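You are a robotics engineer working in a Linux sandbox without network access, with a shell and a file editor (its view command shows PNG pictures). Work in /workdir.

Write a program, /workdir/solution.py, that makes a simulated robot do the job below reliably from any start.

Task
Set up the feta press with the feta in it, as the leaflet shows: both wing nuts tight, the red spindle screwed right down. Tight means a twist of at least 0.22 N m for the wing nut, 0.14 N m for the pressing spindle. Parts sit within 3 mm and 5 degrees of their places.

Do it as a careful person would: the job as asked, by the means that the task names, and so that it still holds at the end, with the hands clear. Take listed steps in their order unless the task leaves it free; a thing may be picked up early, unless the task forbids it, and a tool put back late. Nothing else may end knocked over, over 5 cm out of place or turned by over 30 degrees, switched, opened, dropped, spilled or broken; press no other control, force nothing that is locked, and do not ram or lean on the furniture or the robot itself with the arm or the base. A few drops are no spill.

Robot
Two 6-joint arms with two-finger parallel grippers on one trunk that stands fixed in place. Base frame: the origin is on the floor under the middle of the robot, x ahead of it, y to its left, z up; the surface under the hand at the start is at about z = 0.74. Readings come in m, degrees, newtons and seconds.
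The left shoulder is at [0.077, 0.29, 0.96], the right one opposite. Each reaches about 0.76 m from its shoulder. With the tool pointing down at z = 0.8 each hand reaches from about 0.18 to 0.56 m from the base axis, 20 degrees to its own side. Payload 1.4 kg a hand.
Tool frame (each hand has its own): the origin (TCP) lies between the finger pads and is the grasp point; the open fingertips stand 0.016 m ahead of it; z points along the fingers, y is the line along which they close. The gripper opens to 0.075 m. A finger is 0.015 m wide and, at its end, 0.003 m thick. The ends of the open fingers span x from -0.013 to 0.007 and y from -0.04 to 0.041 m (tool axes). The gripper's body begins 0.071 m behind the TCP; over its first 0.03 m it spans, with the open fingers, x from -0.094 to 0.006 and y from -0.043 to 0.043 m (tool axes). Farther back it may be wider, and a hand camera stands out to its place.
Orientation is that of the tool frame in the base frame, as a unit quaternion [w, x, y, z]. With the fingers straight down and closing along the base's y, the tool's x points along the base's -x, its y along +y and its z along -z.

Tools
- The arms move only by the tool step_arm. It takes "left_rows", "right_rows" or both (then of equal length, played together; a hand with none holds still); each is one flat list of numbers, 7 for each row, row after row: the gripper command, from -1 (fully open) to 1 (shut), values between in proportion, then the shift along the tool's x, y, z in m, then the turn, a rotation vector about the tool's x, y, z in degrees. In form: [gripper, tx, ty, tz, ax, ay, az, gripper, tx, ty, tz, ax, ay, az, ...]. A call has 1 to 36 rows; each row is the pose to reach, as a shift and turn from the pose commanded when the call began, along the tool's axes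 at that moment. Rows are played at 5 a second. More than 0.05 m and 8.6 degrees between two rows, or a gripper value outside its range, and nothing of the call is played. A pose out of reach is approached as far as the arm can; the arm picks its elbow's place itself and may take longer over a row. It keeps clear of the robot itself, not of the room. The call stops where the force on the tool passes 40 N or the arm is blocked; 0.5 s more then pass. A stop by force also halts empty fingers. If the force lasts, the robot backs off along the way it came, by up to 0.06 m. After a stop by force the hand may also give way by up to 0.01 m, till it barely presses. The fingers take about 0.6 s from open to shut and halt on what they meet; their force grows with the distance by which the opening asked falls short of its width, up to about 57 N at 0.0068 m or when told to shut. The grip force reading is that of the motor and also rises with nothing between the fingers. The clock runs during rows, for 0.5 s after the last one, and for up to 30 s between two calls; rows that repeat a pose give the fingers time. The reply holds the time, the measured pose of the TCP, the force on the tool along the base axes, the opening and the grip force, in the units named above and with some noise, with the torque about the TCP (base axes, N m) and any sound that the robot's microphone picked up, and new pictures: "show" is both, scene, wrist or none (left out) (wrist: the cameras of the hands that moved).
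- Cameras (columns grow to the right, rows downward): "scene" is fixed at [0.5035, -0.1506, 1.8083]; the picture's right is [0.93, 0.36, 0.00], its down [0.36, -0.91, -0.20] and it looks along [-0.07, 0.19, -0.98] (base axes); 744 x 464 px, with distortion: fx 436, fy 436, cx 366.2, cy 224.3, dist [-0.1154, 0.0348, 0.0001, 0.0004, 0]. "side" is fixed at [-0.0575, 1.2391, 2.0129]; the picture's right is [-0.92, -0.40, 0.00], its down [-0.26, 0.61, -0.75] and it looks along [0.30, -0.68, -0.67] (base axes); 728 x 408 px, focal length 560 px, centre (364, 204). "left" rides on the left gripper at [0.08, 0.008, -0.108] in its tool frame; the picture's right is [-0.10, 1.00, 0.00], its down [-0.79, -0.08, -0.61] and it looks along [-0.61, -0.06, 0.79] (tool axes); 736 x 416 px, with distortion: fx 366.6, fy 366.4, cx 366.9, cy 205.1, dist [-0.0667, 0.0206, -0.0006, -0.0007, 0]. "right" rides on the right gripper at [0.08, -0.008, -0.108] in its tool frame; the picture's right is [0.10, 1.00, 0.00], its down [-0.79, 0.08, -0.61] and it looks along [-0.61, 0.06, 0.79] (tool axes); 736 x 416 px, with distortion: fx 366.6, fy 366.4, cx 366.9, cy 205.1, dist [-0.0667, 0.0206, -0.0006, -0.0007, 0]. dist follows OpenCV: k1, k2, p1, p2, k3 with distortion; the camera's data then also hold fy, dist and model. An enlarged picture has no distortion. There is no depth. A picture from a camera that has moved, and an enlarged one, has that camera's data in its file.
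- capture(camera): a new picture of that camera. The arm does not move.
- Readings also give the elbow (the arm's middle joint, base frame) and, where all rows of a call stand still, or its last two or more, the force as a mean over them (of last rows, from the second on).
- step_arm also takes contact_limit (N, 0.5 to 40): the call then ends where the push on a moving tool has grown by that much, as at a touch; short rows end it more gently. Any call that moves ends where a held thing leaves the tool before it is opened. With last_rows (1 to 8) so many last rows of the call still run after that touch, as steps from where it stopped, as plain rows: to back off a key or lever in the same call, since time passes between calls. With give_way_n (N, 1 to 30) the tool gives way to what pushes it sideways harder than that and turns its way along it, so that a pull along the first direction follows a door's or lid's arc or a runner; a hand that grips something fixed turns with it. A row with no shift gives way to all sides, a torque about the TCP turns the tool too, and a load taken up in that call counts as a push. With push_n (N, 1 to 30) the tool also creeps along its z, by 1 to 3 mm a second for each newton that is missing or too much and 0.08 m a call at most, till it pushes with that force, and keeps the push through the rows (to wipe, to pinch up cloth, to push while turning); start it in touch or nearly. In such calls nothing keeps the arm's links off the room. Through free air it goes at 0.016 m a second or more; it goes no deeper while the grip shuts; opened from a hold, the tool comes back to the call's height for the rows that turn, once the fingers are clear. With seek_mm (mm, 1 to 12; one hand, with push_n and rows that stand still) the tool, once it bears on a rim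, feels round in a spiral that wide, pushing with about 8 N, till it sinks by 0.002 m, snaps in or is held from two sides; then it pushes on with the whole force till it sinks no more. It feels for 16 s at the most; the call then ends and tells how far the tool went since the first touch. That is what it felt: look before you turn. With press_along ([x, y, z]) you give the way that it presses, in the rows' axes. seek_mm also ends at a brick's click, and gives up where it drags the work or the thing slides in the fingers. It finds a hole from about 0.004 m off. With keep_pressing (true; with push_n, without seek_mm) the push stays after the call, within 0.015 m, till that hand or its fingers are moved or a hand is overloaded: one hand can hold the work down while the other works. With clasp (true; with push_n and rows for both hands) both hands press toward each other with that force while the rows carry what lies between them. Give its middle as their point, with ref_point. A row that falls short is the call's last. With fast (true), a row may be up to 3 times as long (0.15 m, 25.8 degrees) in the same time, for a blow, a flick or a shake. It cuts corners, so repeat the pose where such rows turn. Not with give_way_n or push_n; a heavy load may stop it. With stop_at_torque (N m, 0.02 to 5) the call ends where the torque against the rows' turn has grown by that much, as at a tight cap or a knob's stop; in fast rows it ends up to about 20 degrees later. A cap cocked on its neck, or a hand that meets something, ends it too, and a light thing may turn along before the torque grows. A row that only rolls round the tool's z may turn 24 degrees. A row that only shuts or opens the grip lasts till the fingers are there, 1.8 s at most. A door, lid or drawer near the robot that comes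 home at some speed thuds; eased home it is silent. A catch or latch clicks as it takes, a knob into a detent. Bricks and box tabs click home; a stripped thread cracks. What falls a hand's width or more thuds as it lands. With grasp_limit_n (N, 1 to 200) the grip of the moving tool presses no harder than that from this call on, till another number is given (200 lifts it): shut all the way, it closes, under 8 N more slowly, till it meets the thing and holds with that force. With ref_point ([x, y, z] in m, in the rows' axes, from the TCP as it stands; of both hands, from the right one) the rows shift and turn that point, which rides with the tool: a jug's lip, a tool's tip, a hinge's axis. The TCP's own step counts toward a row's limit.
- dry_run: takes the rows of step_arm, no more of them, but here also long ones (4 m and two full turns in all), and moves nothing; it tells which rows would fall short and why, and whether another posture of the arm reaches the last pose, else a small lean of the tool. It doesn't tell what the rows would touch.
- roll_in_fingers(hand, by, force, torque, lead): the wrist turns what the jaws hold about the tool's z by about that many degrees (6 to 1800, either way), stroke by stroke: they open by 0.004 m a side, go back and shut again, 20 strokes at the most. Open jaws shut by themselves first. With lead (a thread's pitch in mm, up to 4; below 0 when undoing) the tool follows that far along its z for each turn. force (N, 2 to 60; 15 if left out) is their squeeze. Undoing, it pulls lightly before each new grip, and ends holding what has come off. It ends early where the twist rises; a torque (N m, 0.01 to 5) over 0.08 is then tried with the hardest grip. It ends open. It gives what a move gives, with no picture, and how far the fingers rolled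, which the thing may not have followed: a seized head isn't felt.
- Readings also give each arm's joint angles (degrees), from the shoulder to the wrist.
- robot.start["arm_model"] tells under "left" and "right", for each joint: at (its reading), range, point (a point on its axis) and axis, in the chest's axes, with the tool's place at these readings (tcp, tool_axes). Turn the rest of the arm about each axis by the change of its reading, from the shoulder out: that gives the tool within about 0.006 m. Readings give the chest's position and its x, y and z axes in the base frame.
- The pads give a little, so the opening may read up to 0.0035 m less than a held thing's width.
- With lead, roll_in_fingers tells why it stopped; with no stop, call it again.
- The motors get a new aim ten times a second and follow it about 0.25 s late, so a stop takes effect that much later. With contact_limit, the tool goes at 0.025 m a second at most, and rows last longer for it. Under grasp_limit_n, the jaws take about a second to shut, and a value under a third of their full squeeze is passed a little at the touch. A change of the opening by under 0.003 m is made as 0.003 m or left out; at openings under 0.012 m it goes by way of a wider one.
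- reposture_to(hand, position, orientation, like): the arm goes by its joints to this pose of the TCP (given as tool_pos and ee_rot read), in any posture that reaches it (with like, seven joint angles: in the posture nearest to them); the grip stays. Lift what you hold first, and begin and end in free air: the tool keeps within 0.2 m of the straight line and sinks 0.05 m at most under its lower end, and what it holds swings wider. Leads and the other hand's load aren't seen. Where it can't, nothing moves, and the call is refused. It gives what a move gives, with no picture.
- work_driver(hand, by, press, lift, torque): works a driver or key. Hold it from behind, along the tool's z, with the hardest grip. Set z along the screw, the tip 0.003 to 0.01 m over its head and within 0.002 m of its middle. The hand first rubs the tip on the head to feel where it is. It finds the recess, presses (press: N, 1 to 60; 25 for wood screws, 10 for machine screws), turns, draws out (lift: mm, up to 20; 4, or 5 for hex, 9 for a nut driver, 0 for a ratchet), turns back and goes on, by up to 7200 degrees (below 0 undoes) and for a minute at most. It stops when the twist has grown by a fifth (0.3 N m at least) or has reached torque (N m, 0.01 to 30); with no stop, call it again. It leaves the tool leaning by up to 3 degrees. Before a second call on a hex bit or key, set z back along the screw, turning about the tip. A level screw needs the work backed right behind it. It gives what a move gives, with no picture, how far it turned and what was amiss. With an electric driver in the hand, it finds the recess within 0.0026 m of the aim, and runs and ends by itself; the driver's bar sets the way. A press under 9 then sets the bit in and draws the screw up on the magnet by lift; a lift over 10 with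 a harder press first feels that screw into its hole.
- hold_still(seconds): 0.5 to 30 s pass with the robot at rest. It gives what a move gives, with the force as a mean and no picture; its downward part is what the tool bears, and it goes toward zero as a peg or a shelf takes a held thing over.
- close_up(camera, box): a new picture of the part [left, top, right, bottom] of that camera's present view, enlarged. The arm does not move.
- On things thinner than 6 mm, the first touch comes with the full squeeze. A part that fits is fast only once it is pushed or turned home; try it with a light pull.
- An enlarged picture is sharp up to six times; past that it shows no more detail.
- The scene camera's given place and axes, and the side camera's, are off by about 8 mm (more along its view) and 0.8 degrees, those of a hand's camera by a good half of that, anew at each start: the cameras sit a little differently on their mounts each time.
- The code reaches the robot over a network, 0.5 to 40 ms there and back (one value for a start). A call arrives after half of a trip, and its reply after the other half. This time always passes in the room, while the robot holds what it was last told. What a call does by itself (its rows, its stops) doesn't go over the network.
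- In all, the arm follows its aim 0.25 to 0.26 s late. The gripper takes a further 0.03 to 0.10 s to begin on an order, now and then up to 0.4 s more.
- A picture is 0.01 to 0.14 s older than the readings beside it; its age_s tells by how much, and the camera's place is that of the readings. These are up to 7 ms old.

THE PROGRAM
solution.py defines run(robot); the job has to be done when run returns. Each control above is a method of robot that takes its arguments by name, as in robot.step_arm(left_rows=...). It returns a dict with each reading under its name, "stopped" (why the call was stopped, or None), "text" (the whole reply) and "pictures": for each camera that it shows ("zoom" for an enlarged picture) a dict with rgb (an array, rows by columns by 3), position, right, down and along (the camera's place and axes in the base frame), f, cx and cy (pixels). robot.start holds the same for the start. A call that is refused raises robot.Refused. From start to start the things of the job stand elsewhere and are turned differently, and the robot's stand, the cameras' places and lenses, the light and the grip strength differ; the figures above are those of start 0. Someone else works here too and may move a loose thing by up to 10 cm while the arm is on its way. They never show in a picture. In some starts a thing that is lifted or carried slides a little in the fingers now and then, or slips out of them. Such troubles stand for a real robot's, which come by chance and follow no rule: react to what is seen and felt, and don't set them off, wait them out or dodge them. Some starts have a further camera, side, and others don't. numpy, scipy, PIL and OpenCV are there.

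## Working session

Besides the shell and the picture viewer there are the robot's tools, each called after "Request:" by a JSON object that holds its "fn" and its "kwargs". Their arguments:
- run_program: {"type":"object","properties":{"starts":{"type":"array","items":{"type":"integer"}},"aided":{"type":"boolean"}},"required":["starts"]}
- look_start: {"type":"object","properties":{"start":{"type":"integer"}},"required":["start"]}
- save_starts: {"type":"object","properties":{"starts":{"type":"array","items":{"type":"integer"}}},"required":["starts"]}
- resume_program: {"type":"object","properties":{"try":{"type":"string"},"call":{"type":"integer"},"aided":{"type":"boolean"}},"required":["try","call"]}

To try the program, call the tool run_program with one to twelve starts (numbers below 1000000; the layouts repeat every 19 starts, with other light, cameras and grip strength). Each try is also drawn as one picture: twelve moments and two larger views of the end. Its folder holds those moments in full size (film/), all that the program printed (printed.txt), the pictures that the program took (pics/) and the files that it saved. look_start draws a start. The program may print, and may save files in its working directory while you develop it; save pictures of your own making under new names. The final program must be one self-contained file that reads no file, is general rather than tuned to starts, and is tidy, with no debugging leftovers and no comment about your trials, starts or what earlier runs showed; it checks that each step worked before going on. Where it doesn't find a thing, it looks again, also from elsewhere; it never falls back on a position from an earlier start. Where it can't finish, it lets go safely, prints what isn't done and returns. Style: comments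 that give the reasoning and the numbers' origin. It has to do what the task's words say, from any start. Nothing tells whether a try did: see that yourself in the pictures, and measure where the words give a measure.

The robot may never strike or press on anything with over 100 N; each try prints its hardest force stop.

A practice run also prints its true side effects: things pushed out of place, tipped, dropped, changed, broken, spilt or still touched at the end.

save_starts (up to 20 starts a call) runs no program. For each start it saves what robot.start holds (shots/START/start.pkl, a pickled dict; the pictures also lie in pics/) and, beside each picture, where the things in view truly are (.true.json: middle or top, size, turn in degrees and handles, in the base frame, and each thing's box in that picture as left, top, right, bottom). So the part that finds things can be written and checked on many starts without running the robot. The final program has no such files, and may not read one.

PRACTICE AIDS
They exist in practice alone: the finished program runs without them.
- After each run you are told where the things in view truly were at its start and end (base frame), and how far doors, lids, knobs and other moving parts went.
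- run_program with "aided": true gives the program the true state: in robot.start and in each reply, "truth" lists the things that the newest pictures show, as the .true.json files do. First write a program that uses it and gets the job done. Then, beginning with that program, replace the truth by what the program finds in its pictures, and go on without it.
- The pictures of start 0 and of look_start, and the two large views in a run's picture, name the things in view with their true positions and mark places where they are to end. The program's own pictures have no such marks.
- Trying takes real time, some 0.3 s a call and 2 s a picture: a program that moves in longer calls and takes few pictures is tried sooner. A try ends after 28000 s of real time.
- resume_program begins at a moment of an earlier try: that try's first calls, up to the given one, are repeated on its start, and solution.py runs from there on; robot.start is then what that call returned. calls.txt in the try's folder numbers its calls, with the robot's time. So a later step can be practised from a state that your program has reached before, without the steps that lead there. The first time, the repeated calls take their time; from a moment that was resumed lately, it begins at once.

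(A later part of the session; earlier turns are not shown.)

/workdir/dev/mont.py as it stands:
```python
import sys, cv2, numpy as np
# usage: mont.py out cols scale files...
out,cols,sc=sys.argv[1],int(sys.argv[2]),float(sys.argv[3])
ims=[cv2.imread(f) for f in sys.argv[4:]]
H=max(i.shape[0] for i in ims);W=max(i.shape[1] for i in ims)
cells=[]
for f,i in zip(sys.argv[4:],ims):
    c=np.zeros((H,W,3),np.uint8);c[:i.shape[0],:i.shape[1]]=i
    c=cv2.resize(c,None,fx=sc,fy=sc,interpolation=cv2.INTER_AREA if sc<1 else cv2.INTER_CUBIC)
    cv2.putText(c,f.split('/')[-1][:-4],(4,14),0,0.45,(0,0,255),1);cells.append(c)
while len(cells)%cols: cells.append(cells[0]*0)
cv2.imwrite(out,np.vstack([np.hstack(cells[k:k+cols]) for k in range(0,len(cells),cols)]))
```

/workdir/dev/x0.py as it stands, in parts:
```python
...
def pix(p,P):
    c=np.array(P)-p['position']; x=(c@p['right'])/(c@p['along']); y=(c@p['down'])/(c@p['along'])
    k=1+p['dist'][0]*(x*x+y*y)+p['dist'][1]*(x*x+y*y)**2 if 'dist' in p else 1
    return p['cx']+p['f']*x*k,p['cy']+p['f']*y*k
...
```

View /workdir/pics/m1.png

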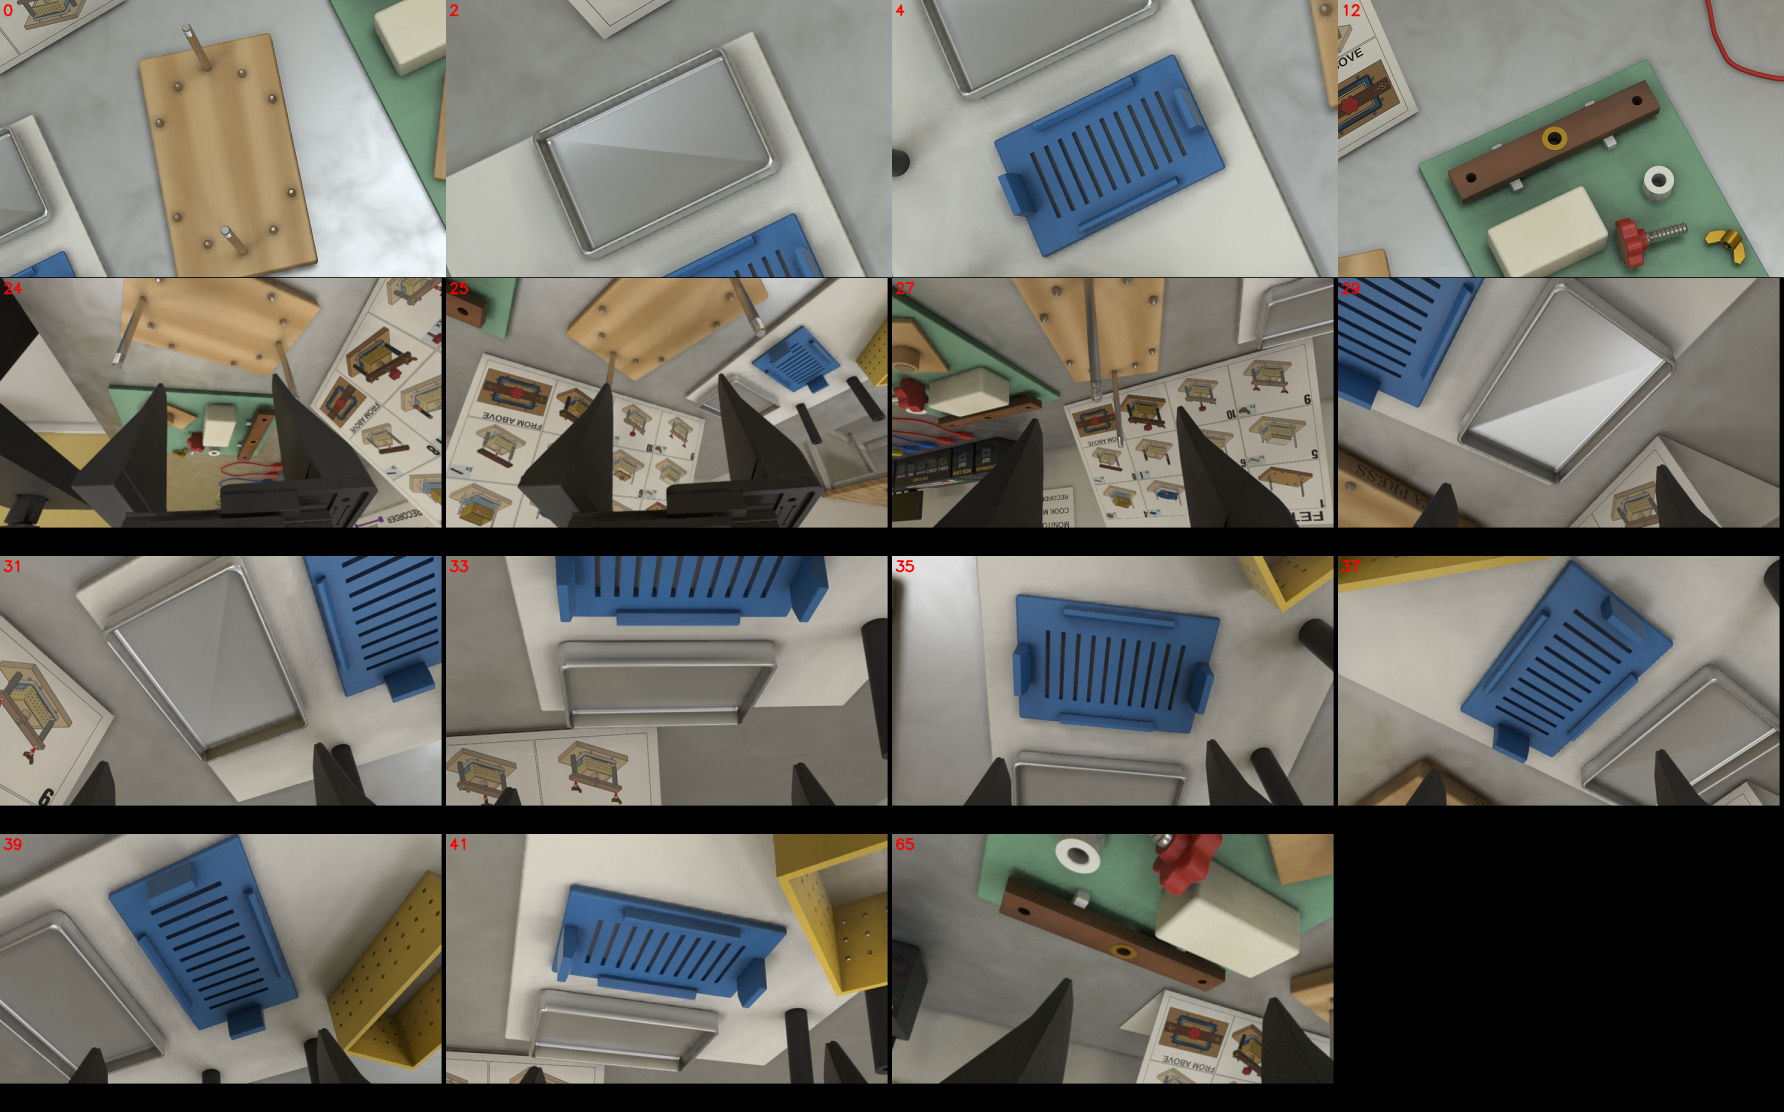

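View /workdir/pics/m.png

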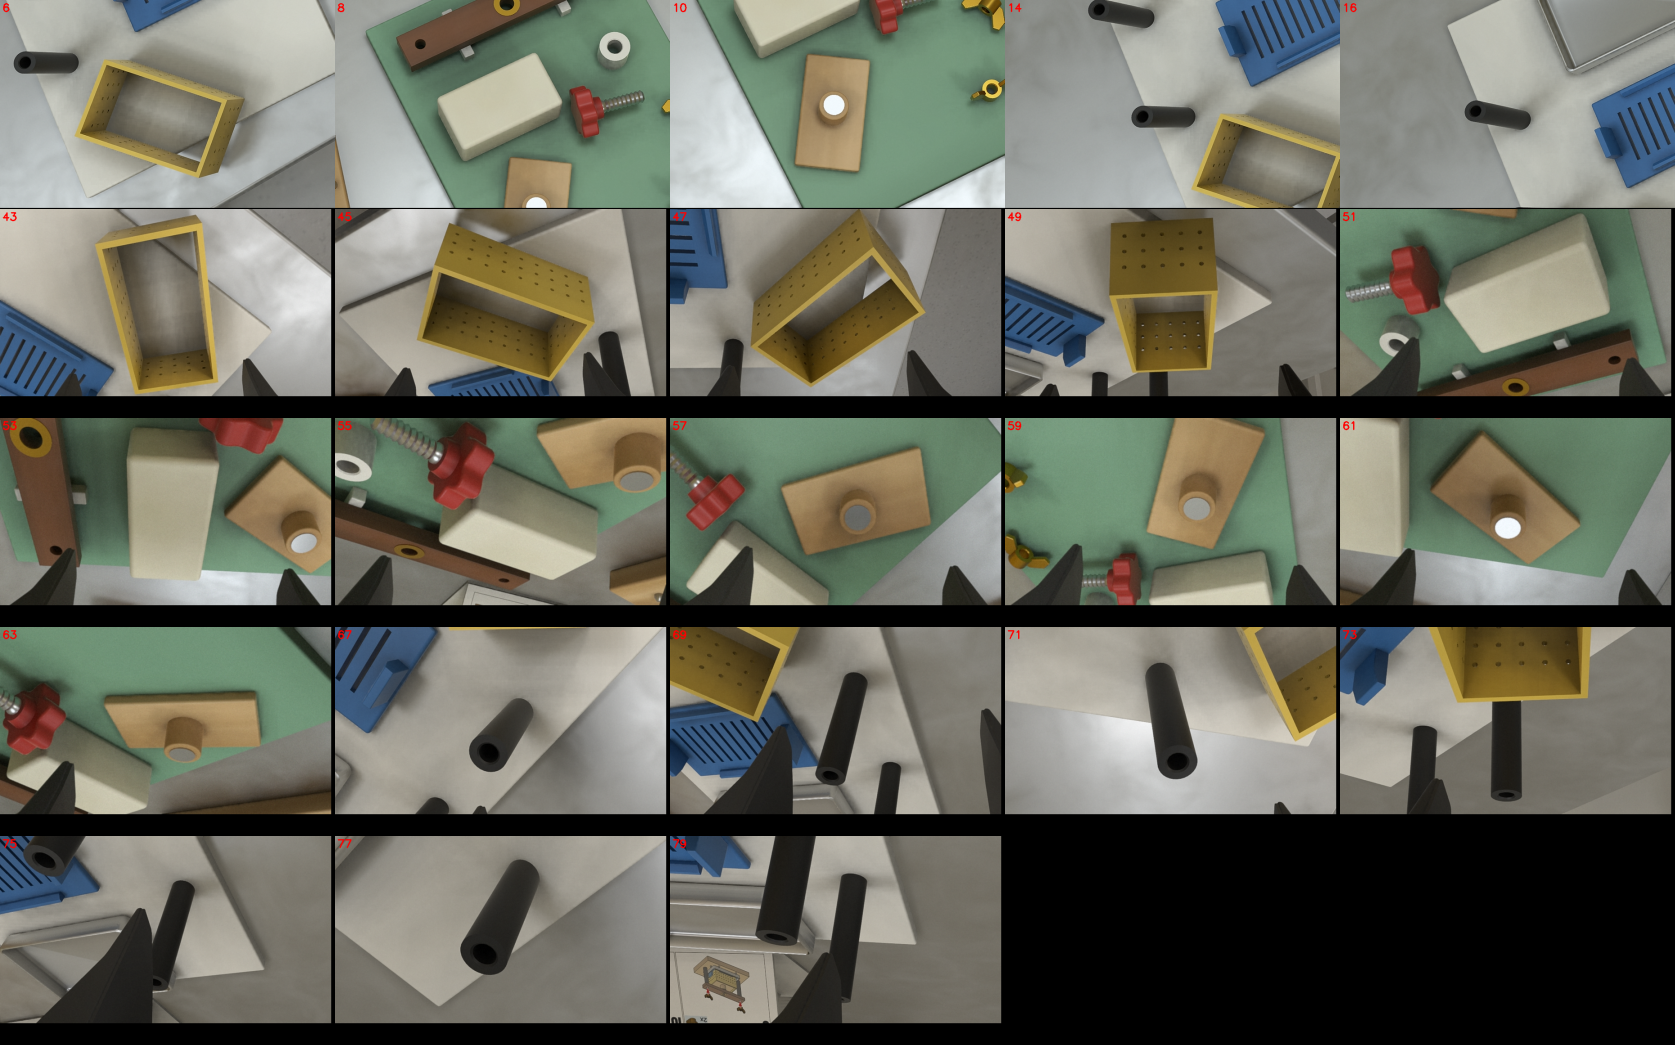

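```bash
cd /workdir; cat > /tmp/r.py <<'EOF'
import pickle,cv2,numpy as np,sys
from scipy.spatial.transform import Rotation as Ro
tr,log=pickle.load(open('runs/004_start0/log.pkl','rb'))
def rect(l,z,W,H,S,off):
    c=l['pic']; o=l['obj']; R=Ro.from_euler('z',o['yaw'],degrees=True).as_matrix()
    a,b=np.meshgrid(np.arange(-W*S,W*S)/S/1000,np.arange(-H*S,H*S)/S/1000)
    P=np.stack([a,-b,0*a],-1)@R.T+[o['centre'][0]+off[0],o['centre'][1]+off[1],z]-c['position']
    d=P@c['along'];u=c['cx']+c['f']*(P@c['right'])/d;v=c['cy']+c['f']*(P@c['down'])/d
    im=cv2.remap(c['rgb'][:,:,::-1].copy(),u.astype('f4'),v.astype('f4'),cv2.INTER_CUBIC)
    ov=im.copy()
    for g in range(-120,125,10):
        cv2.line(ov,(int((g+W)*S),0),(int((g+W)*S),im.shape[0]),(255,0,0),1);cv2.line(ov,(0,int((g+H)*S)),(im.shape[1],int((g+H)*S)),(255,0,0),1)
    im=cv2.addWeighted(im,0.7,ov,0.3,0)
    for g in range(-120,125,20):
        cv2.putText(im,str(g),(int((g+W)*S)+2,12),0,0.4,(0,0,255));cv2.putText(im,str(-g),(2,int((g+H)*S)-2),0,0.4,(0,0,255))
    return im
off=(-0.010,0.016)
L={}
for l in log:
    if l['cam']=='scene': L.setdefault(l['name'],l)
a=np.vstack([rect(L['press base'],0.76,125,80,4,off),rect(L['cross bar'],0.776,125,40,4,off)])
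b=np.vstack([rect(L['drain plate'],0.757,85,60,4,off),rect(L['drip tray'],0.77,85,60,4,off)])
cv2.imwrite('pics/m.png',np.hstack([a,b]))
EOF
python3 /tmp/r.py
```

```text
(no output)
```

View /workdir/pics/m.png

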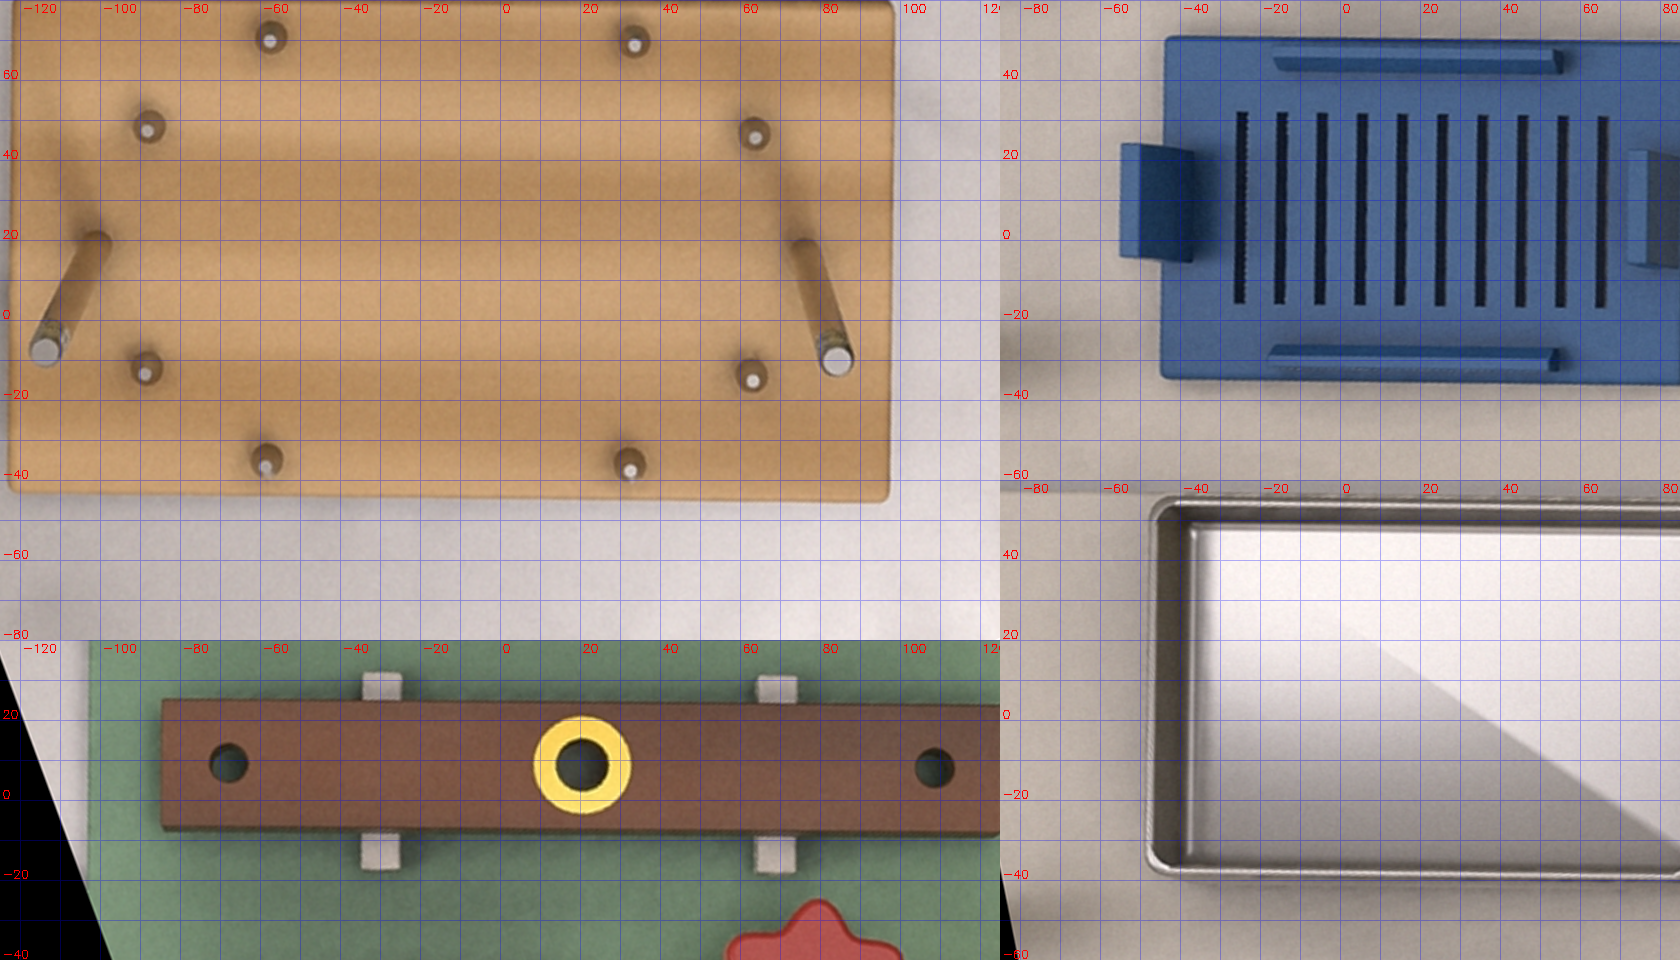

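```bash
mkdir -p /workdir/dev/src; cd /workdir; cat > dev/src/p00_head.py <<'EOF'
"""Sets up the feta press as its leaflet shows."""
import itertools

import cv2
import numpy as np
from scipy.spatial import ConvexHull
from scipy.spatial.transform import Rotation

MM = 0.001
DEG = np.pi / 180
HANDS = ("left", "right")
X, Y, Z = np.eye(3)


# --------------------------------------------------------------------------------------
# Poses
# --------------------------------------------------------------------------------------
def rot(axis, degrees):
    return Rotation.from_rotvec(np.asarray(axis, float) * degrees * DEG).as_matrix()


def pose(p=(0, 0, 0), R=None):
    T = np.eye(4)
    T[:3, 3] = p
    if R is not None:
        T[:3, :3] = R
    return T


def inv(T):
    return pose(-T[:3, :3].T @ T[:3, 3], T[:3, :3].T)


def apply(T, points):
    return points @ T[:3, :3].T + T[:3, 3]


def unit(v):
    return v / np.maximum(np.linalg.norm(v, axis=-1, keepdims=True), 1e-12)


def rotvec(R):
    return Rotation.from_matrix(R).as_rotvec()


def nudge(T, d):
    """T shifted by d[:3] and turned about its own origin by d[3:], both along the outer axes."""
    return pose(T[:3, 3] + d[:3], Rotation.from_rotvec(d[3:]).as_matrix() @ T[:3, :3])


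def gap(A, B):
    """The d for which nudge(A, d) is B."""
    return np.r_[B[:3, 3] - A[:3, 3], rotvec(B[:3, :3] @ A[:3, :3].T)]


def shifted(T, by):
    return pose(T[:3, 3] + by, T[:3, :3])


def yaw_of(T):
    return np.arctan2(T[1, 0], T[0, 0]) / DEG


def angle_between(a, b):
    return np.arccos(np.clip(np.dot(unit(a), unit(b)), -1, 1)) / DEG


def wrap(degrees, period=360.0):
    return (degrees + period / 2) % period - period / 2


def skew(v):
    return np.array([[0, -v[2], v[1]], [v[2], 0, -v[0]], [-v[1], v[0], 0]])


DOWN = np.diag([-1.0, 1.0, -1.0])  # fingers down, closing along y, camera towards the robot


EOF
cat > dev/src/p10_shape.py <<'EOF'
# --------------------------------------------------------------------------------------
# Shapes: unions of convex pieces, with the edges that a camera can see on them
# --------------------------------------------------------------------------------------
def ring(r, z, at=(0, 0), n=24):
    a = np.arange(n) * 2 * np.pi / n
    return np.c_[at[0] + r * np.cos(a), at[1] + r * np.sin(a), np.full(n, float(z))]


def rect(hx, hy, z, r=0.0, at=(0, 0)):
    """Outline of a rectangle with half sides hx, hy and corners of radius r."""
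    turns = np.linspace(0, 90, 5) if r else [45.0]
    return np.array([[at[0] + sx * (hx - r) + r * np.cos((90 * k + a) * DEG),
                      at[1] + sy * (hy - r) + r * np.sin((90 * k + a) * DEG), z]
                     for k, (sx, sy) in enumerate([(1, 1), (-1, 1), (-1, -1), (1, -1)]) for a in turns])


def block(x, y, z):
    return np.array(list(itertools.product(x, y, z)), float)


def cylinder(r, z0, z1, at=(0, 0), top=None, n=24):
    return np.vstack([ring(r, z0, at, n), ring(top or r, z1, at, n)])


def soft_block(hx, hy, z0, z1, r):
    """A block with all edges rounded to radius r."""
    return np.vstack([rect(hx - r + r * s, hy - r + r * s, z, max(r * s, 0.05))
                      for s, c in [(0.38, 0.92), (0.71, 0.71), (0.92, 0.38), (1.0, 0.0)]
                      for z in (z0 + r - r * c, z1 - r + r * c)] +
                     [rect(hx - r, hy - r, z, 0.05) for z in (z0, z1)])


def both_ways(points):
    return [points, points * [-1, -1, 1]]


class Shape:
    """pieces: (corner points in mm, colour) for each convex piece; marks: closed outlines in mm on
    upward faces (holes, slots, inlays); step: the spacing of the samples along edges, in mm."""

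    def __init__(self, pieces, marks=(), step=3.0):
        self.corners = [p * MM for p, _ in pieces]
        self.colours = [c for _, c in pieces]
        hulls = [ConvexHull(p) for p in self.corners]
        self.planes = [np.unique(np.round(h.equations, 7), axis=0) for h in hulls]
        self.middles = np.array([(p.max(0) + p.min(0)) / 2 for p in self.corners])
        self.radii = np.array([np.linalg.norm(p - m, axis=1).max() for p, m in zip(self.corners, self.middles)])
        self.points = np.vstack([h.points[h.vertices] for h in hulls])
        self.middle = (self.points.max(0) + self.points.min(0)) / 2
        self.radius = np.linalg.norm(self.points - self.middle, axis=1).max()
        self._sample_edges(hulls, marks, step * MM)
        self._sample_faces(hulls, 1.5 * step * MM)

    def _sample_edges(self, hulls, marks, step):
        rows = []

        def add(a, b, n1, n2, piece, carry):
            """Samples along a..b; carry hands the unused length on, so short facets aren't oversampled."""
            length = np.linalg.norm(b - a)
            n = int((length + carry) / step)
            for k in range(n):
                rows.append(np.r_[a + (b - a) * (k + 0.5) / n, (b - a) / length, n1, n2, piece])
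            return length + carry - n * step

        for piece, h in enumerate(hulls):
            carry = step / 2
            for i, (corners, beside) in enumerate(zip(h.simplices, h.neighbors)):
                for k, j in enumerate(beside):
                    n1, n2 = h.equations[i, :3], h.equations[j, :3]
                    if j > i and n1 @ n2 < 0.9999:
                        a, b = h.points[np.delete(corners, k)]
                        carry = add(a, b, n1, n2, piece, carry)
        rows = np.array(rows)
        # A seam between two pieces is no edge: round a true one, less than half the space is solid.
        side = np.cross(rows[:, 3:6], rows[:, 6:9])
        solid = sum(self.depth(rows[:, :3] + 0.2 * MM * (np.cos(a) * rows[:, 6:9] + np.sin(a) * side)) > 0
                    for a in (np.arange(36) + 0.5) * 10 * DEG)
        rows = list(rows[solid < 18])
        for outline in marks:
            carry = step / 2
            for a, b in zip(outline * MM, np.roll(outline, -1, 0) * MM):
                carry = add(a, b, Z, Z, -1, carry)
        rows = np.array(rows)
        self.at, self.along, self.n1, self.n2 = rows[:, :3], rows[:, 3:6], rows[:, 6:9], rows[:, 9:12]
        self.piece = rows[:, 12].astype(int)
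        self.sharp = (np.sum(self.n1 * self.n2, 1) < np.cos(50 * DEG)) | (self.piece < 0)

    def _sample_faces(self, hulls, step):
        """Points spread over the outer surface, each with its normal and its piece."""
        rng = np.random.default_rng(0)
        rows = []
        for piece, h in enumerate(hulls):
            a, b, c = h.points[h.simplices].transpose(1, 0, 2)
            area = np.linalg.norm(np.cross(b - a, c - a), axis=1) / 2
            n = int(area.sum() / step ** 2) + 4
            k = np.searchsorted(np.cumsum(area), (np.arange(n) + 0.5) / n * area.sum())
            w = rng.dirichlet([1, 1, 1], n)
            rows.append(np.c_[w[:, :1] * a[k] + w[:, 1:2] * b[k] + w[:, 2:] * c[k], h.equations[k, :3], np.full(n, piece)])
        rows = np.vstack(rows)
        rows = rows[self.depth(rows[:, :3] + 0.2 * MM * rows[:, 3:6]) < 0]
        self.skin, self.skin_normal, self.skin_piece = rows[:, :3], rows[:, 3:6], rows[:, 6].astype(int)

    def depth(self, points):
        """How far each point lies inside the shape; below zero, about its distance outside."""
        return np.max([-(points @ e[:, :3].T + e[:, 3]).max(1) for e in self.planes], 0)

    def hides(self, eye, points, margin):
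        """Which of the points the shape, grown by margin, hides from the eye (all in its own frame)."""
        hidden = np.zeros(len(points), bool)
        rays = points - eye
        length = np.linalg.norm(rays, axis=1)
        to = self.middles - eye
        ahead = rays @ to.T / length[:, None]
        reach = self.radii + 2 * max(margin, 0)
        near = (np.sum(to ** 2, 1) - ahead ** 2 < reach ** 2) & (ahead - reach < length[:, None])
        for k in np.flatnonzero(near.any(0)):
            i = np.flatnonzero(near[:, k] & ~hidden)
            e = self.planes[k]
            slope = rays[i] @ e[:, :3].T
            t = (margin - e[:, 3] - e[:, :3] @ eye) / np.where(np.abs(slope) < 1e-12, 1e-12, slope)
            enter = np.where(slope <= -1e-12, t, 0).max(1)
            leave = np.where(slope > -1e-12, t, 1).min(1)
            hidden[i] = enter < np.minimum(leave, 1)
        return hidden


EOF
cat > dev/mod0.py <<'EOF'
from lib0 import *
D0=dict(
 base=dict(hx=110,hy=62.5,h=18,r=2,rod=88,rr=4,top=134,px=75.5,py=30,qx=45.5,qy=53,pr=4,ph=4,pt=8,ptr=1.5),
 tray=dict(hx=70,hy=47.5,h=18,r=5,w=2,fl=2),
 drain=dict(hx=65.5,hy=43,h=5,sx=1.5,sy=24,rx=35,ry0=34.5,ry1=39.5,rz0=8,rz1=13,ryt=37,tx0=57,tx1=64,txt=60,ty=14,tz0=12,tz1=28),
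 mould=dict(hx=55.5,hy=33,h=55,w=3),
 feta=dict(hx=50,hy=27.5,h=40,r=3),
 plate=dict(hx=51,hy=28.5,h=8,br=12,bh=30,dr=9),
 bar=dict(hx=105,hy=16,h=14,hole=88,hr=5,br=12,bi=6.5),
 tube=dict(r=9,h=86,ri=5),
 nut=dict(r=8.5,h=12,ri=5,t=1.7,x0=8,z0=3,x1=21,z1=13,x2=21,z2=20,x3=15,z3=23,x4=7,z4=12),
 spindle=dict(sr=5.5,sl=42,cr=10,cz=49,h=63,lr=6,ld=18,core=18.5),
 holder=dict(r=12,h=20,ri=6),
 green=dict(hx=125,hy=165,h=12), white=dict(x0=-125,x1=125,hy=165,h=12),
)
def build(kind,d):
    class A: pass
    a=A(); a.__dict__.update(d)
    if kind=='base':
        P=[(soft_block(a.hx,a.hy,0,a.h,a.r),'wood')]+[(cylinder(a.rr,a.h,a.top,(s*a.rod,0)),'steel') for s in(1,-1)]
        for sx in(1,-1):
            for sy in(1,-1):
                for at in((sx*a.px,sy*a.py),(sx*a.qx,sy*a.qy)):
                    P.append((np.vstack([cylinder(a.pr,a.h,a.h+a.ph,at,n=16),ring(a.ptr,a.h+a.pt,at,16)]),'steel'))
        return Shape(P,step=2)
    if kind=='tray':
        o,i=rect(a.hx,a.hy,0,a.r),rect(a.hx-a.w,a.hy-a.w,0,a.r-a.w)
        P=[(np.vstack([o,o+[0,0,a.fl]]),'steel')]
        for k in range(len(o)):
            q=np.array([o[k-1],o[k],i[k-1],i[k]]); P.append((np.vstack([q,q+[0,0,a.h]]),'steel'))
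        return Shape(P)
    if kind=='drain':
        P=[(block((-a.hx,a.hx),(-a.hy,a.hy),(0,a.h)),'blue')]
        rail=np.array([[x,y,z] for x in(-a.rx,a.rx) for y,z in[(a.ry0,a.h),(a.ry0,a.rz0),(a.ryt,a.rz1),(a.ry1,a.rz1),(a.ry1,a.h)]])
        tab=np.array([[x,y,z] for y in(-a.ty,a.ty) for x,z in[(a.tx0,a.h),(a.tx0,a.tz0),(a.txt,a.tz1),(a.tx1,a.tz1),(a.tx1,a.h)]])
        P+=[(p,'blue') for p in both_ways(rail)+both_ways(tab)]
        return Shape(P,[rect(a.sx,a.sy,a.h,at=(x,0)) for x in range(-45,50,10)])
    if kind=='mould':
        return Shape([(p,'yellow') for p in both_ways(block((-a.hx,a.hx),(a.hy-a.w,a.hy),(0,a.h)))+both_ways(block((a.hx-a.w,a.hx),(-a.hy,a.hy),(0,a.h)))])
    if kind=='feta': return Shape([(soft_block(a.hx,a.hy,0,a.h,a.r),'cream')])
    if kind=='plate': return Shape([(block((-a.hx,a.hx),(-a.hy,a.hy),(0,a.h)),'wood'),(cylinder(a.br,a.h,a.bh),'wood')],[ring(a.dr,a.bh)],2)
    if kind=='bar': return Shape([(block((-a.hx,a.hx),(-a.hy,a.hy),(0,a.h)),'brown')],[ring(a.hr,a.h,(a.hole,0)),ring(a.hr,a.h,(-a.hole,0)),ring(a.br,a.h),ring(a.bi,a.h)],2)
    if kind in('tube','holder'): return Shape([(cylinder(a.r,0,a.h,n=32),'black')],[ring(a.ri,a.h)],2)
    if kind=='nut':
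        w=np.array([[x,y,z] for y in(-a.t,a.t) for x,z in[(a.x0,a.z0),(a.x1,a.z1),(a.x2,a.z2),(a.x3,a.z3),(a.x4,a.z4)]])
        return Shape([(cylinder(a.r,0,a.h,n=32),'brass')]+[(p,'brass') for p in both_ways(w)],[ring(a.ri,a.h)],1)
    if kind=='spindle':
        P=[(cylinder(a.sr,0,a.sl),'steel'),(cylinder(a.cr,a.sl,a.cz),'red'),(cylinder(a.core,a.cz,a.h),'red')]
        P+=[(cylinder(a.lr,a.cz,a.h,p[:2],n=16),'red') for p in ring(a.ld,0,n=6)]
        return Shape(P,step=1.5)
    if kind=='green': return Shape([(block((-a.hx,a.hx),(-a.hy,a.hy),(0,a.h)),'green')],step=6)
    if kind=='white': return Shape([(block((a.x0,a.x1),(-a.hy,a.hy),(0,a.h)),'white')],step=6)
EOF
cat dev/src/p00_head.py dev/src/p10_shape.py > dev/lib0.py
python3 - <<'EOF'
import pickle,cv2
tr,log=pickle.load(open('/workdir/runs/004_start4/log.pkl','rb'))
def crop(i,b,s):
    a=log[i]['pic']['rgb'][b[1]:b[3],b[0]:b[2],::-1]; return cv2.resize(a,None,fx=s,fy=s,interpolation=cv2.INTER_CUBIC)
import numpy as np
tr0,log0=pickle.load(open('/workdir/runs/004_start0/log.pkl','rb'))
ims=[crop(81,(230,20,600,330),1.5),crop(41,(100,60,660,370),1.5)]
ims2=[crop(33,(150,0,600,310),1.5),crop(27,(250,0,500,310),1.5),crop(29,(380,0,610,310),1.5)]
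a=np.hstack(ims);b=np.hstack(ims2)
cv2.imwrite('/workdir/pics/m.png',np.vstack([a,b]))
EOF
```

```text
(no output)
```

View /workdir/pics/m.png

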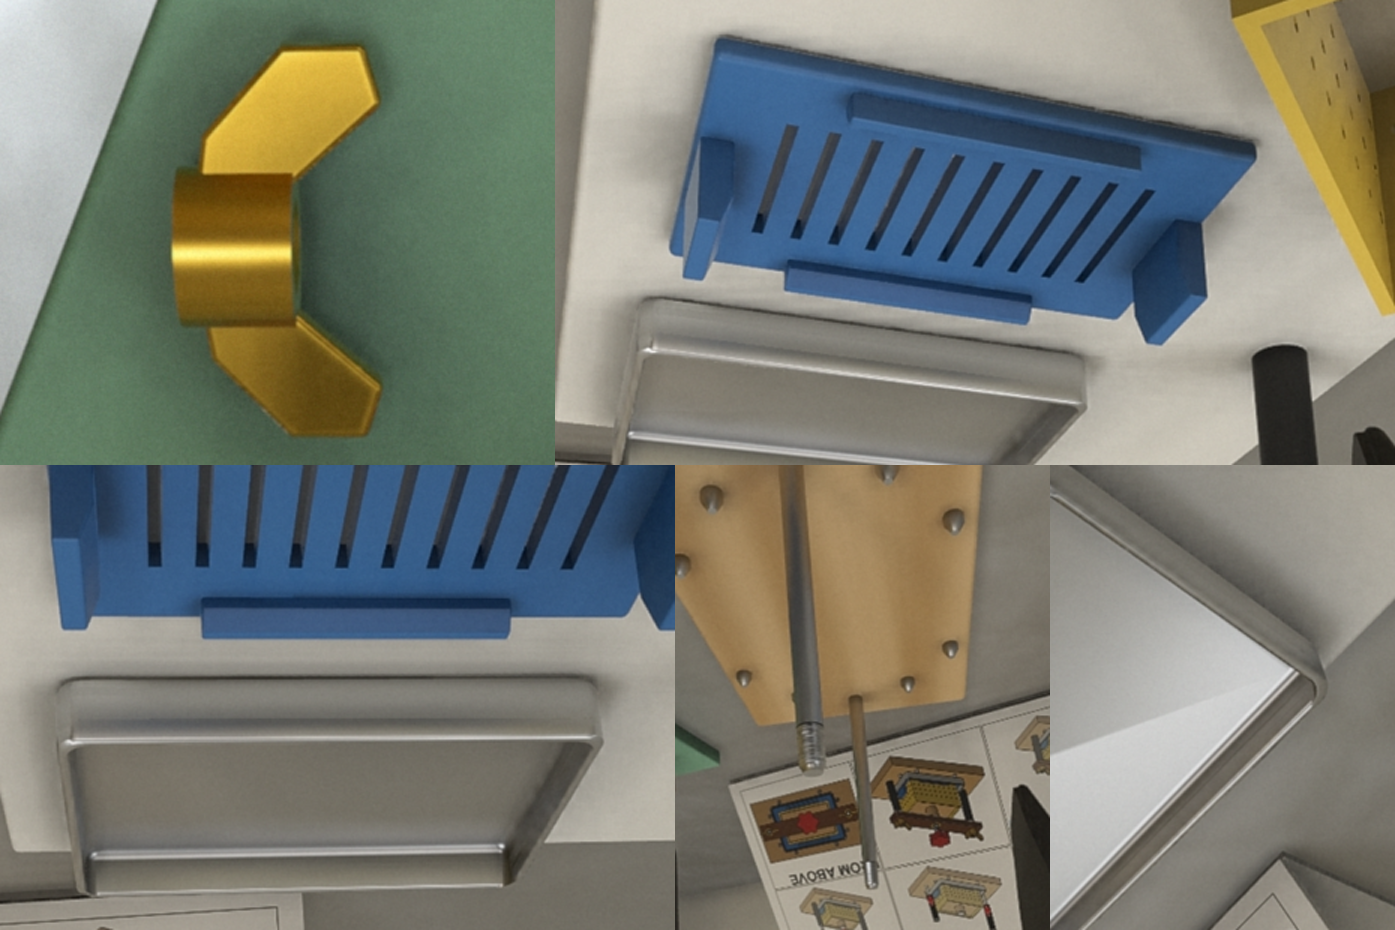

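```bash
cd /workdir; cat > dev/ba0.py <<'EOF'
# offline bundle adjustment of part dimensions + true camera poses
import pickle, sys, time, copy
from mod0 import *
from scipy.spatial import cKDTree
KIND={'press base':'base','drip tray':'tray','drain plate':'drain','cheese mould':'mould','feta block':'feta','pressing plate':'plate','cross bar':'bar','spacer tube':'tube','wing nut':'nut','pressing spindle':'spindle','green prep board':'green','white prep board':'white'}
class Picture:
    def __init__(s,d):
        s.rgb=d['rgb']; s.told=pose(d['position'],Rotation.from_matrix(np.c_[d['right'],d['down'],d['along']]).as_matrix())
        s.f=np.array([d['f'],d.get('fy',d['f'])]); s.c=np.array([d['cx'],d['cy']])-0.5; s.dist=d.get('dist',np.zeros(5))
        s.size=np.array(s.rgb.shape[1::-1])
    def smooth(s,sig): return cv2.GaussianBlur(s.rgb.astype('f4'),(0,0),sig)
    def project(s,P):
        x=P[...,:2]/np.maximum(P[...,2:],1e-3); r2=np.minimum((x**2).sum(-1,keepdims=True),2.5); k1,k2,p1,p2,k3=s.dist
        a,b=x[...,:1],x[...,1:]
        x=x*(1+k1*r2+k2*r2*r2)+np.concatenate([2*p1*a*b+p2*(r2+2*a*a),p1*(r2+2*b*b)+2*p2*a*b],-1)
        return x*s.f+s.c
def finger(sgn,w):
    pts=np.array([[x,sgn*(w/2+y),z] for z,x0,t in[(17,-8,4),(-16,-38,11),(-42,-70,23),(-60,-103,29),(-75,-103,29)] for x in(x0,8) for y in(-1,t)],float)
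    return pts
GR=Shape([(finger(1,75),'black'),(finger(-1,75),'black'),(block((-103,9),(-66,66),(-90,-56)),'black')],step=20)
def samples(pic,C,shape,T,others):
    eye=apply(inv(T),C[:3,3]); v=unit(eye-shape.at); f1=(v*shape.n1).sum(1); f2=(v*shape.n2).sum(1)
    use=((f1>0)!=(f2>0))|(shape.sharp&(f1>0.05)&(f2>0.05))
    i=np.flatnonzero(use); M=inv(C)@T; P=apply(M,shape.at[i]); u=pic.project(P)
    ok=(P[:,2]>0.03)&(u>4).all(1)&(u<pic.size-5).all(1); i=i[ok]
    if len(i)==0: return i
    i=i[~shape.hides(eye,shape.at[i],-0.15*MM)]
    for s2,T2,m in others:
        if len(i)==0: break
        A=inv(T2); i=i[~s2.hides(apply(A,C[:3,3]),apply(A@T,shape.at[i]),m)]
    return i
def geom(pic,C,shape,T,i):
    W=apply(T,shape.at[i]); P=apply(inv(C),W); u=pic.project(P)
    J=np.stack([(pic.project(P+1e-5*C[k,:3])-u)/1e-5 for k in range(3)],-1)  # du/dW
    t=unit(np.einsum('nij,nj->ni',J,shape.along[i]@T[:3,:3].T)); n=np.c_[-t[:,1],t[:,0]]
    return W,u,n,np.einsum('ni,nij->nj',n,J)
def peaks(img,u,n,R,K=4):
    d=np.arange(-R-2,R+3,dtype='f4'); t=np.c_[n[:,1],-n[:,0]]; prof=0
    for s in(-1.5,0,1.5):
        q=(u+s*t)[:,None,:]+d[None,:,None]*n[:,None,:]
        prof=prof+cv2.remap(img,q.astype('f4'),None,cv2.INTER_LINEAR,borderMode=cv2.BORDER_REPLICATE)/3
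    g=np.linalg.norm(prof[:,2:]-prof[:,:-2],axis=2)/2
    a,b,c=g[:,:-2],g[:,1:-1],g[:,2:]; pk=(b>a)&(b>=c)
    off=d[2:-2]+0.5*(a-c)/np.minimum(a-2*b+c,-1e-6)
    st=np.where(pk,b,0); k=np.argsort(-st,1)[:,:K]
    return np.take_along_axis(off,k,1),np.take_along_axis(st,k,1)
def weigh(off,st,sig):
    s=st**2/(st**2+16); w=s*np.exp(-0.5*np.minimum((off/sig)**2,50)); w=w/(w.sum(1,keepdims=True)+0.15)
    W=w.sum(1); return (w*off).sum(1)/(W+1e-9),W
def world(tr):
    B=[]
    for o in tr:
        k=KIND.get(o['name'])
        if not k: continue
        R=rot(Z,o['yaw']); c=np.array(o['centre']); p=np.array([c[0],c[1],o['foot_top_z'][0]])
        if o['tilt']==90:
            B.append([k,None,o]); continue
        B.append([k,pose(p,R),o])
    return B
def draw(pic,C,B,S,extra=()):
    im=pic.rgb[:,:,::-1].copy(); im=cv2.resize(im,None,fx=2,fy=2,interpolation=cv2.INTER_CUBIC)
    for b in B:
        i=samples(pic,C,S[b[0]],b[1],[(S[c[0]],c[1],-0.15*MM) for c in B if c is not b]+list(extra))
        for u in pic.project(apply(inv(C)@b[1],S[b[0]].at[i])): cv2.circle(im,(int((u[0]*2+0.5)*16),int((u[1]*2+0.5)*16)),20,(255,0,255),-1,cv2.LINE_AA,4)
    return im
def shift_search(pic,C,B,S,extra,deg=6):
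    U=[];N=[]
    for b in B:
        if b[0] in('green','white'): continue
        i=samples(pic,C,S[b[0]],b[1],extra)
        if len(i): _,u,n,_=geom(pic,C,S[b[0]],b[1],i); U.append(apply(inv(C)@b[1],S[b[0]].at[i]));N.append(n)
    U=np.vstack(U);N=np.vstack(N); k=np.random.default_rng(0).permutation(len(U))[:500];U=U[k];N=N[k]
    best=np.zeros(3)
    for sig,rng,st in[(2.5,deg,0.6),(1.2,0.6,0.2)]:
        im=pic.smooth(sig); gx=cv2.Sobel(im,-1,1,0)/8*sig; gy=cv2.Sobel(im,-1,0,1)/8*sig
        G=np.stack([np.minimum(np.linalg.norm(gx*np.cos(a)+gy*np.sin(a),axis=2),15)-0.7*np.minimum(np.linalg.norm(-gx*np.sin(a)+gy*np.cos(a),axis=2),15) for a in np.arange(12)*np.pi/12]).astype('f4')
        b=np.round(np.arctan2(N[:,1],N[:,0])/np.pi*12).astype(int)%12
        g=np.arange(-rng,rng+1e-6,st); cand=np.array(list(itertools.product(g,g,g[::2] if len(g)>10 else g)))+best
        sc=[]
        for ch in np.array_split(cand,len(cand)//500+1):
            Rm=Rotation.from_rotvec(ch*DEG).as_matrix(); u=np.round(pic.project(np.einsum('nj,cji->cni',U,Rm))).astype(int)
            ok=(u>=0).all(-1)&(u<pic.size).all(-1); u=np.clip(u,0,pic.size-1)
            sc.append((G[b[None],u[...,1],u[...,0]]*ok).sum(1))
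        best=cand[np.argmax(np.concatenate(sc))]
    return C@pose(R=Rotation.from_rotvec(best*DEG).as_matrix())
def fit_cam(pics,C,B,S,extra,sched=((14,6),(10,4),(8,2.5),(5,1.5),(4,1),(4,0.8)),prior=(0.02,0.2)):
    C0=C
    ims=[p.smooth(0.8) for p in pics]
    for R,sig in sched:
        rows=[]
        for pic,im in zip(pics,ims):
            for b in B:
                i=samples(pic,C,S[b[0]],b[1],[(S[c[0]],c[1],-0.15*MM) for c in B if c is not b]+extra)
                if len(i)==0: continue
                W,u,n,g=geom(pic,C,S[b[0]],b[1],i); off,st=peaks(im,u,n,R)
                rows.append((-np.c_[g,np.cross(W-C[:3,3],g)],off,st*(0.3 if b[0] in('green','white') else 1)))
        J,off,st=[np.concatenate(x) for x in zip(*rows)]; d=np.zeros(6); L=np.diag([prior[0]**-2]*3+[prior[1]**-2]*3)
        for it in range(4):
            r,w=weigh(off-(J@d)[:,None],st,sig); w=w/sig**2*0.2
            d=d+np.linalg.solve(J.T@(J*w[:,None])+L,J.T@(w*r)+L@(gap(C,C0)-d))
        C=nudge(C,d)
    return C,float(np.mean(weigh(off-(J@d)[:,None],st,1)[1]))
if __name__=='__main__':
    t=time.time();S={k:build(k,d) for k,d in D0.items()}; print('build',time.time()-t,{k:len(s.at) for k,s in S.items()})
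    for run in('0','4'):
        tr,log=pickle.load(open(f'../runs/004_start{run}/log.pkl','rb'))
        B=[b for b in world(tr) if b[1] is not None]
        cams={}
        for j,l in enumerate(log):
            if not l.get('full'): continue
            t=time.time(); pic=Picture(l['pic']); C=pic.told; M=inv(l['tool'])@C
            C=shift_search(pic,C,B,S,[(GR,l['tool'],6*MM)])
            C,q=fit_cam([pic],C,B,S,[(GR,C@inv(M),6*MM)]); cams[j]=C
            g=gap(pic.told,C); print(run,j,l['cam'],np.round(g[:3]*1000,1),np.round(g[3:]/DEG,2),round(q,2),round(time.time()-t,1))
            if j in(24,34,58,84): cv2.imwrite(f'../pics/o{run}_{j}.png',draw(pic,C,B,S))
        pickle.dump(cams,open(f'cams{run}.pkl','wb'))
EOF
cd dev; python3 ba0.py > /tmp/o.txt; head -30 /tmp/o.txt; ls ../pics
```

```text
build 0.8434321880340576 {'base': 7101, 'tray': 869, 'drain': 925, 'mould': 616, 'feta': 1267, 'plate': 662, 'bar': 602, 'tube': 1448, 'nut': 656, 'spindle': 1589, 'holder': 414, 'green': 395, 'white': 395}
0 24 left [-0.8  5.3  4.3] [1.37 2.97 0.01] 0.71 0.8
0 26 left [-1.4  0.3  3.2] [-0.5   2.88 -0.25] 0.73 0.8
0 28 left [4.3 1.1 8.5] [-0.4   2.42  0.13] 0.76 0.8
0 30 left [2.5 4.3 1.6] [-1.73  2.78  0.24] 0.74 0.8
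0 32 left [6.3 0.3 7.1] [-0.09  3.21  0.56] 0.78 0.8
0 34 left [-0.9  0.1  4.8] [-0.57  3.11 -0.07] 0.76 0.8
0 36 left [ 6.2 -0.2 10. ] [-0.78  2.7  -0.04] 0.78 0.8
0 38 left [ 3.  -2.   4.5] [-0.88  2.45  0.13] 0.76 0.8
0 40 left [4.1 1.3 8.2] [-0.58  2.91  0.24] 0.79 0.8
0 42 left [ 1.3 -1.4  6.5] [ 0.3   3.45 -0.03] 0.76 0.8
0 44 right [ 1.4 14.7  0.5] [ 0.49 -2.87 -4.72] 0.64 0.7
0 46 right [-10.5   0.8   6.2] [ 0.56 -1.89 -4.08] 0.71 0.8
0 48 right [-11.7   5.2   5.6] [ 3.39 -2.23 -3.58] 0.74 0.8
0 50 right [-10.8   6.9   1.9] [ 0.98 -2.95 -4.74] 0.77 0.8
0 52 right [-4.  13.1  5. ] [ 1.86 -2.52 -4.3 ] 0.72 0.7
0 54 right [-11.6  -4.4   5.4] [ 1.6  -2.15 -4.19] 0.72 0.7
0 56 right [-12.6   3.3   6.8] [ 2.77 -2.37 -3.87] 0.77 0.8
0 58 right [-11.9   4.7   5.8] [ 3.13 -2.1  -3.68] 0.73 0.8
0 60 left [ 8.3 -1.1  9.7] [-1.99  2.01  0.88] 0.79 0.7
0 62 left [ 6.5 -3.1  4.7] [-2.26  2.1  -0.02] 0.78 0.7
0 64 left [ 7.5 -0.7  9.3] [-2.02  1.84  0.86] 0.8 0.5
0 66 left [ 2.1 -2.3  6.5] [-2.06  2.67  0.05] 0.8 0.6
0 68 left [-6.7 -8.9 -6.7] [-4.74  5.93  0.37] 0.74 0.7
m.png
m1.png
o0_24.png
o0_34.png
o0_58.png
ov0.png
ov1.png
ov2.png
ov3.png
ov4.pngTraceback (most recent call last):
  File "/workdir/dev/ba0.py", line 112, in <module>
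    C=shift_search(pic,C,B,S,[(GR,l['tool'],6*MM)])
  File "/workdir/dev/ba0.py", line 72, in shift_search
    U=np.vstack(U);N=np.vstack(N); k=np.random.default_rng(0).permutation(len(U))[:500];U=U[k];N=N[k]
    return _nx.concatenate(arrs, 0, dtype=dtype, casting=casting)
           ~~~~~~~~~~~~~~~^^^^^^^^^^^^^^^^^^^^^^^^^^^^^^^^^^^^^^^
ValueError: need at least one array to concatenate
```

```bash
cd /workdir; python3 dev/mont.py pics/m.png 1 1 pics/o0_24.png pics/o0_58.png
```

```text
(no output)
```

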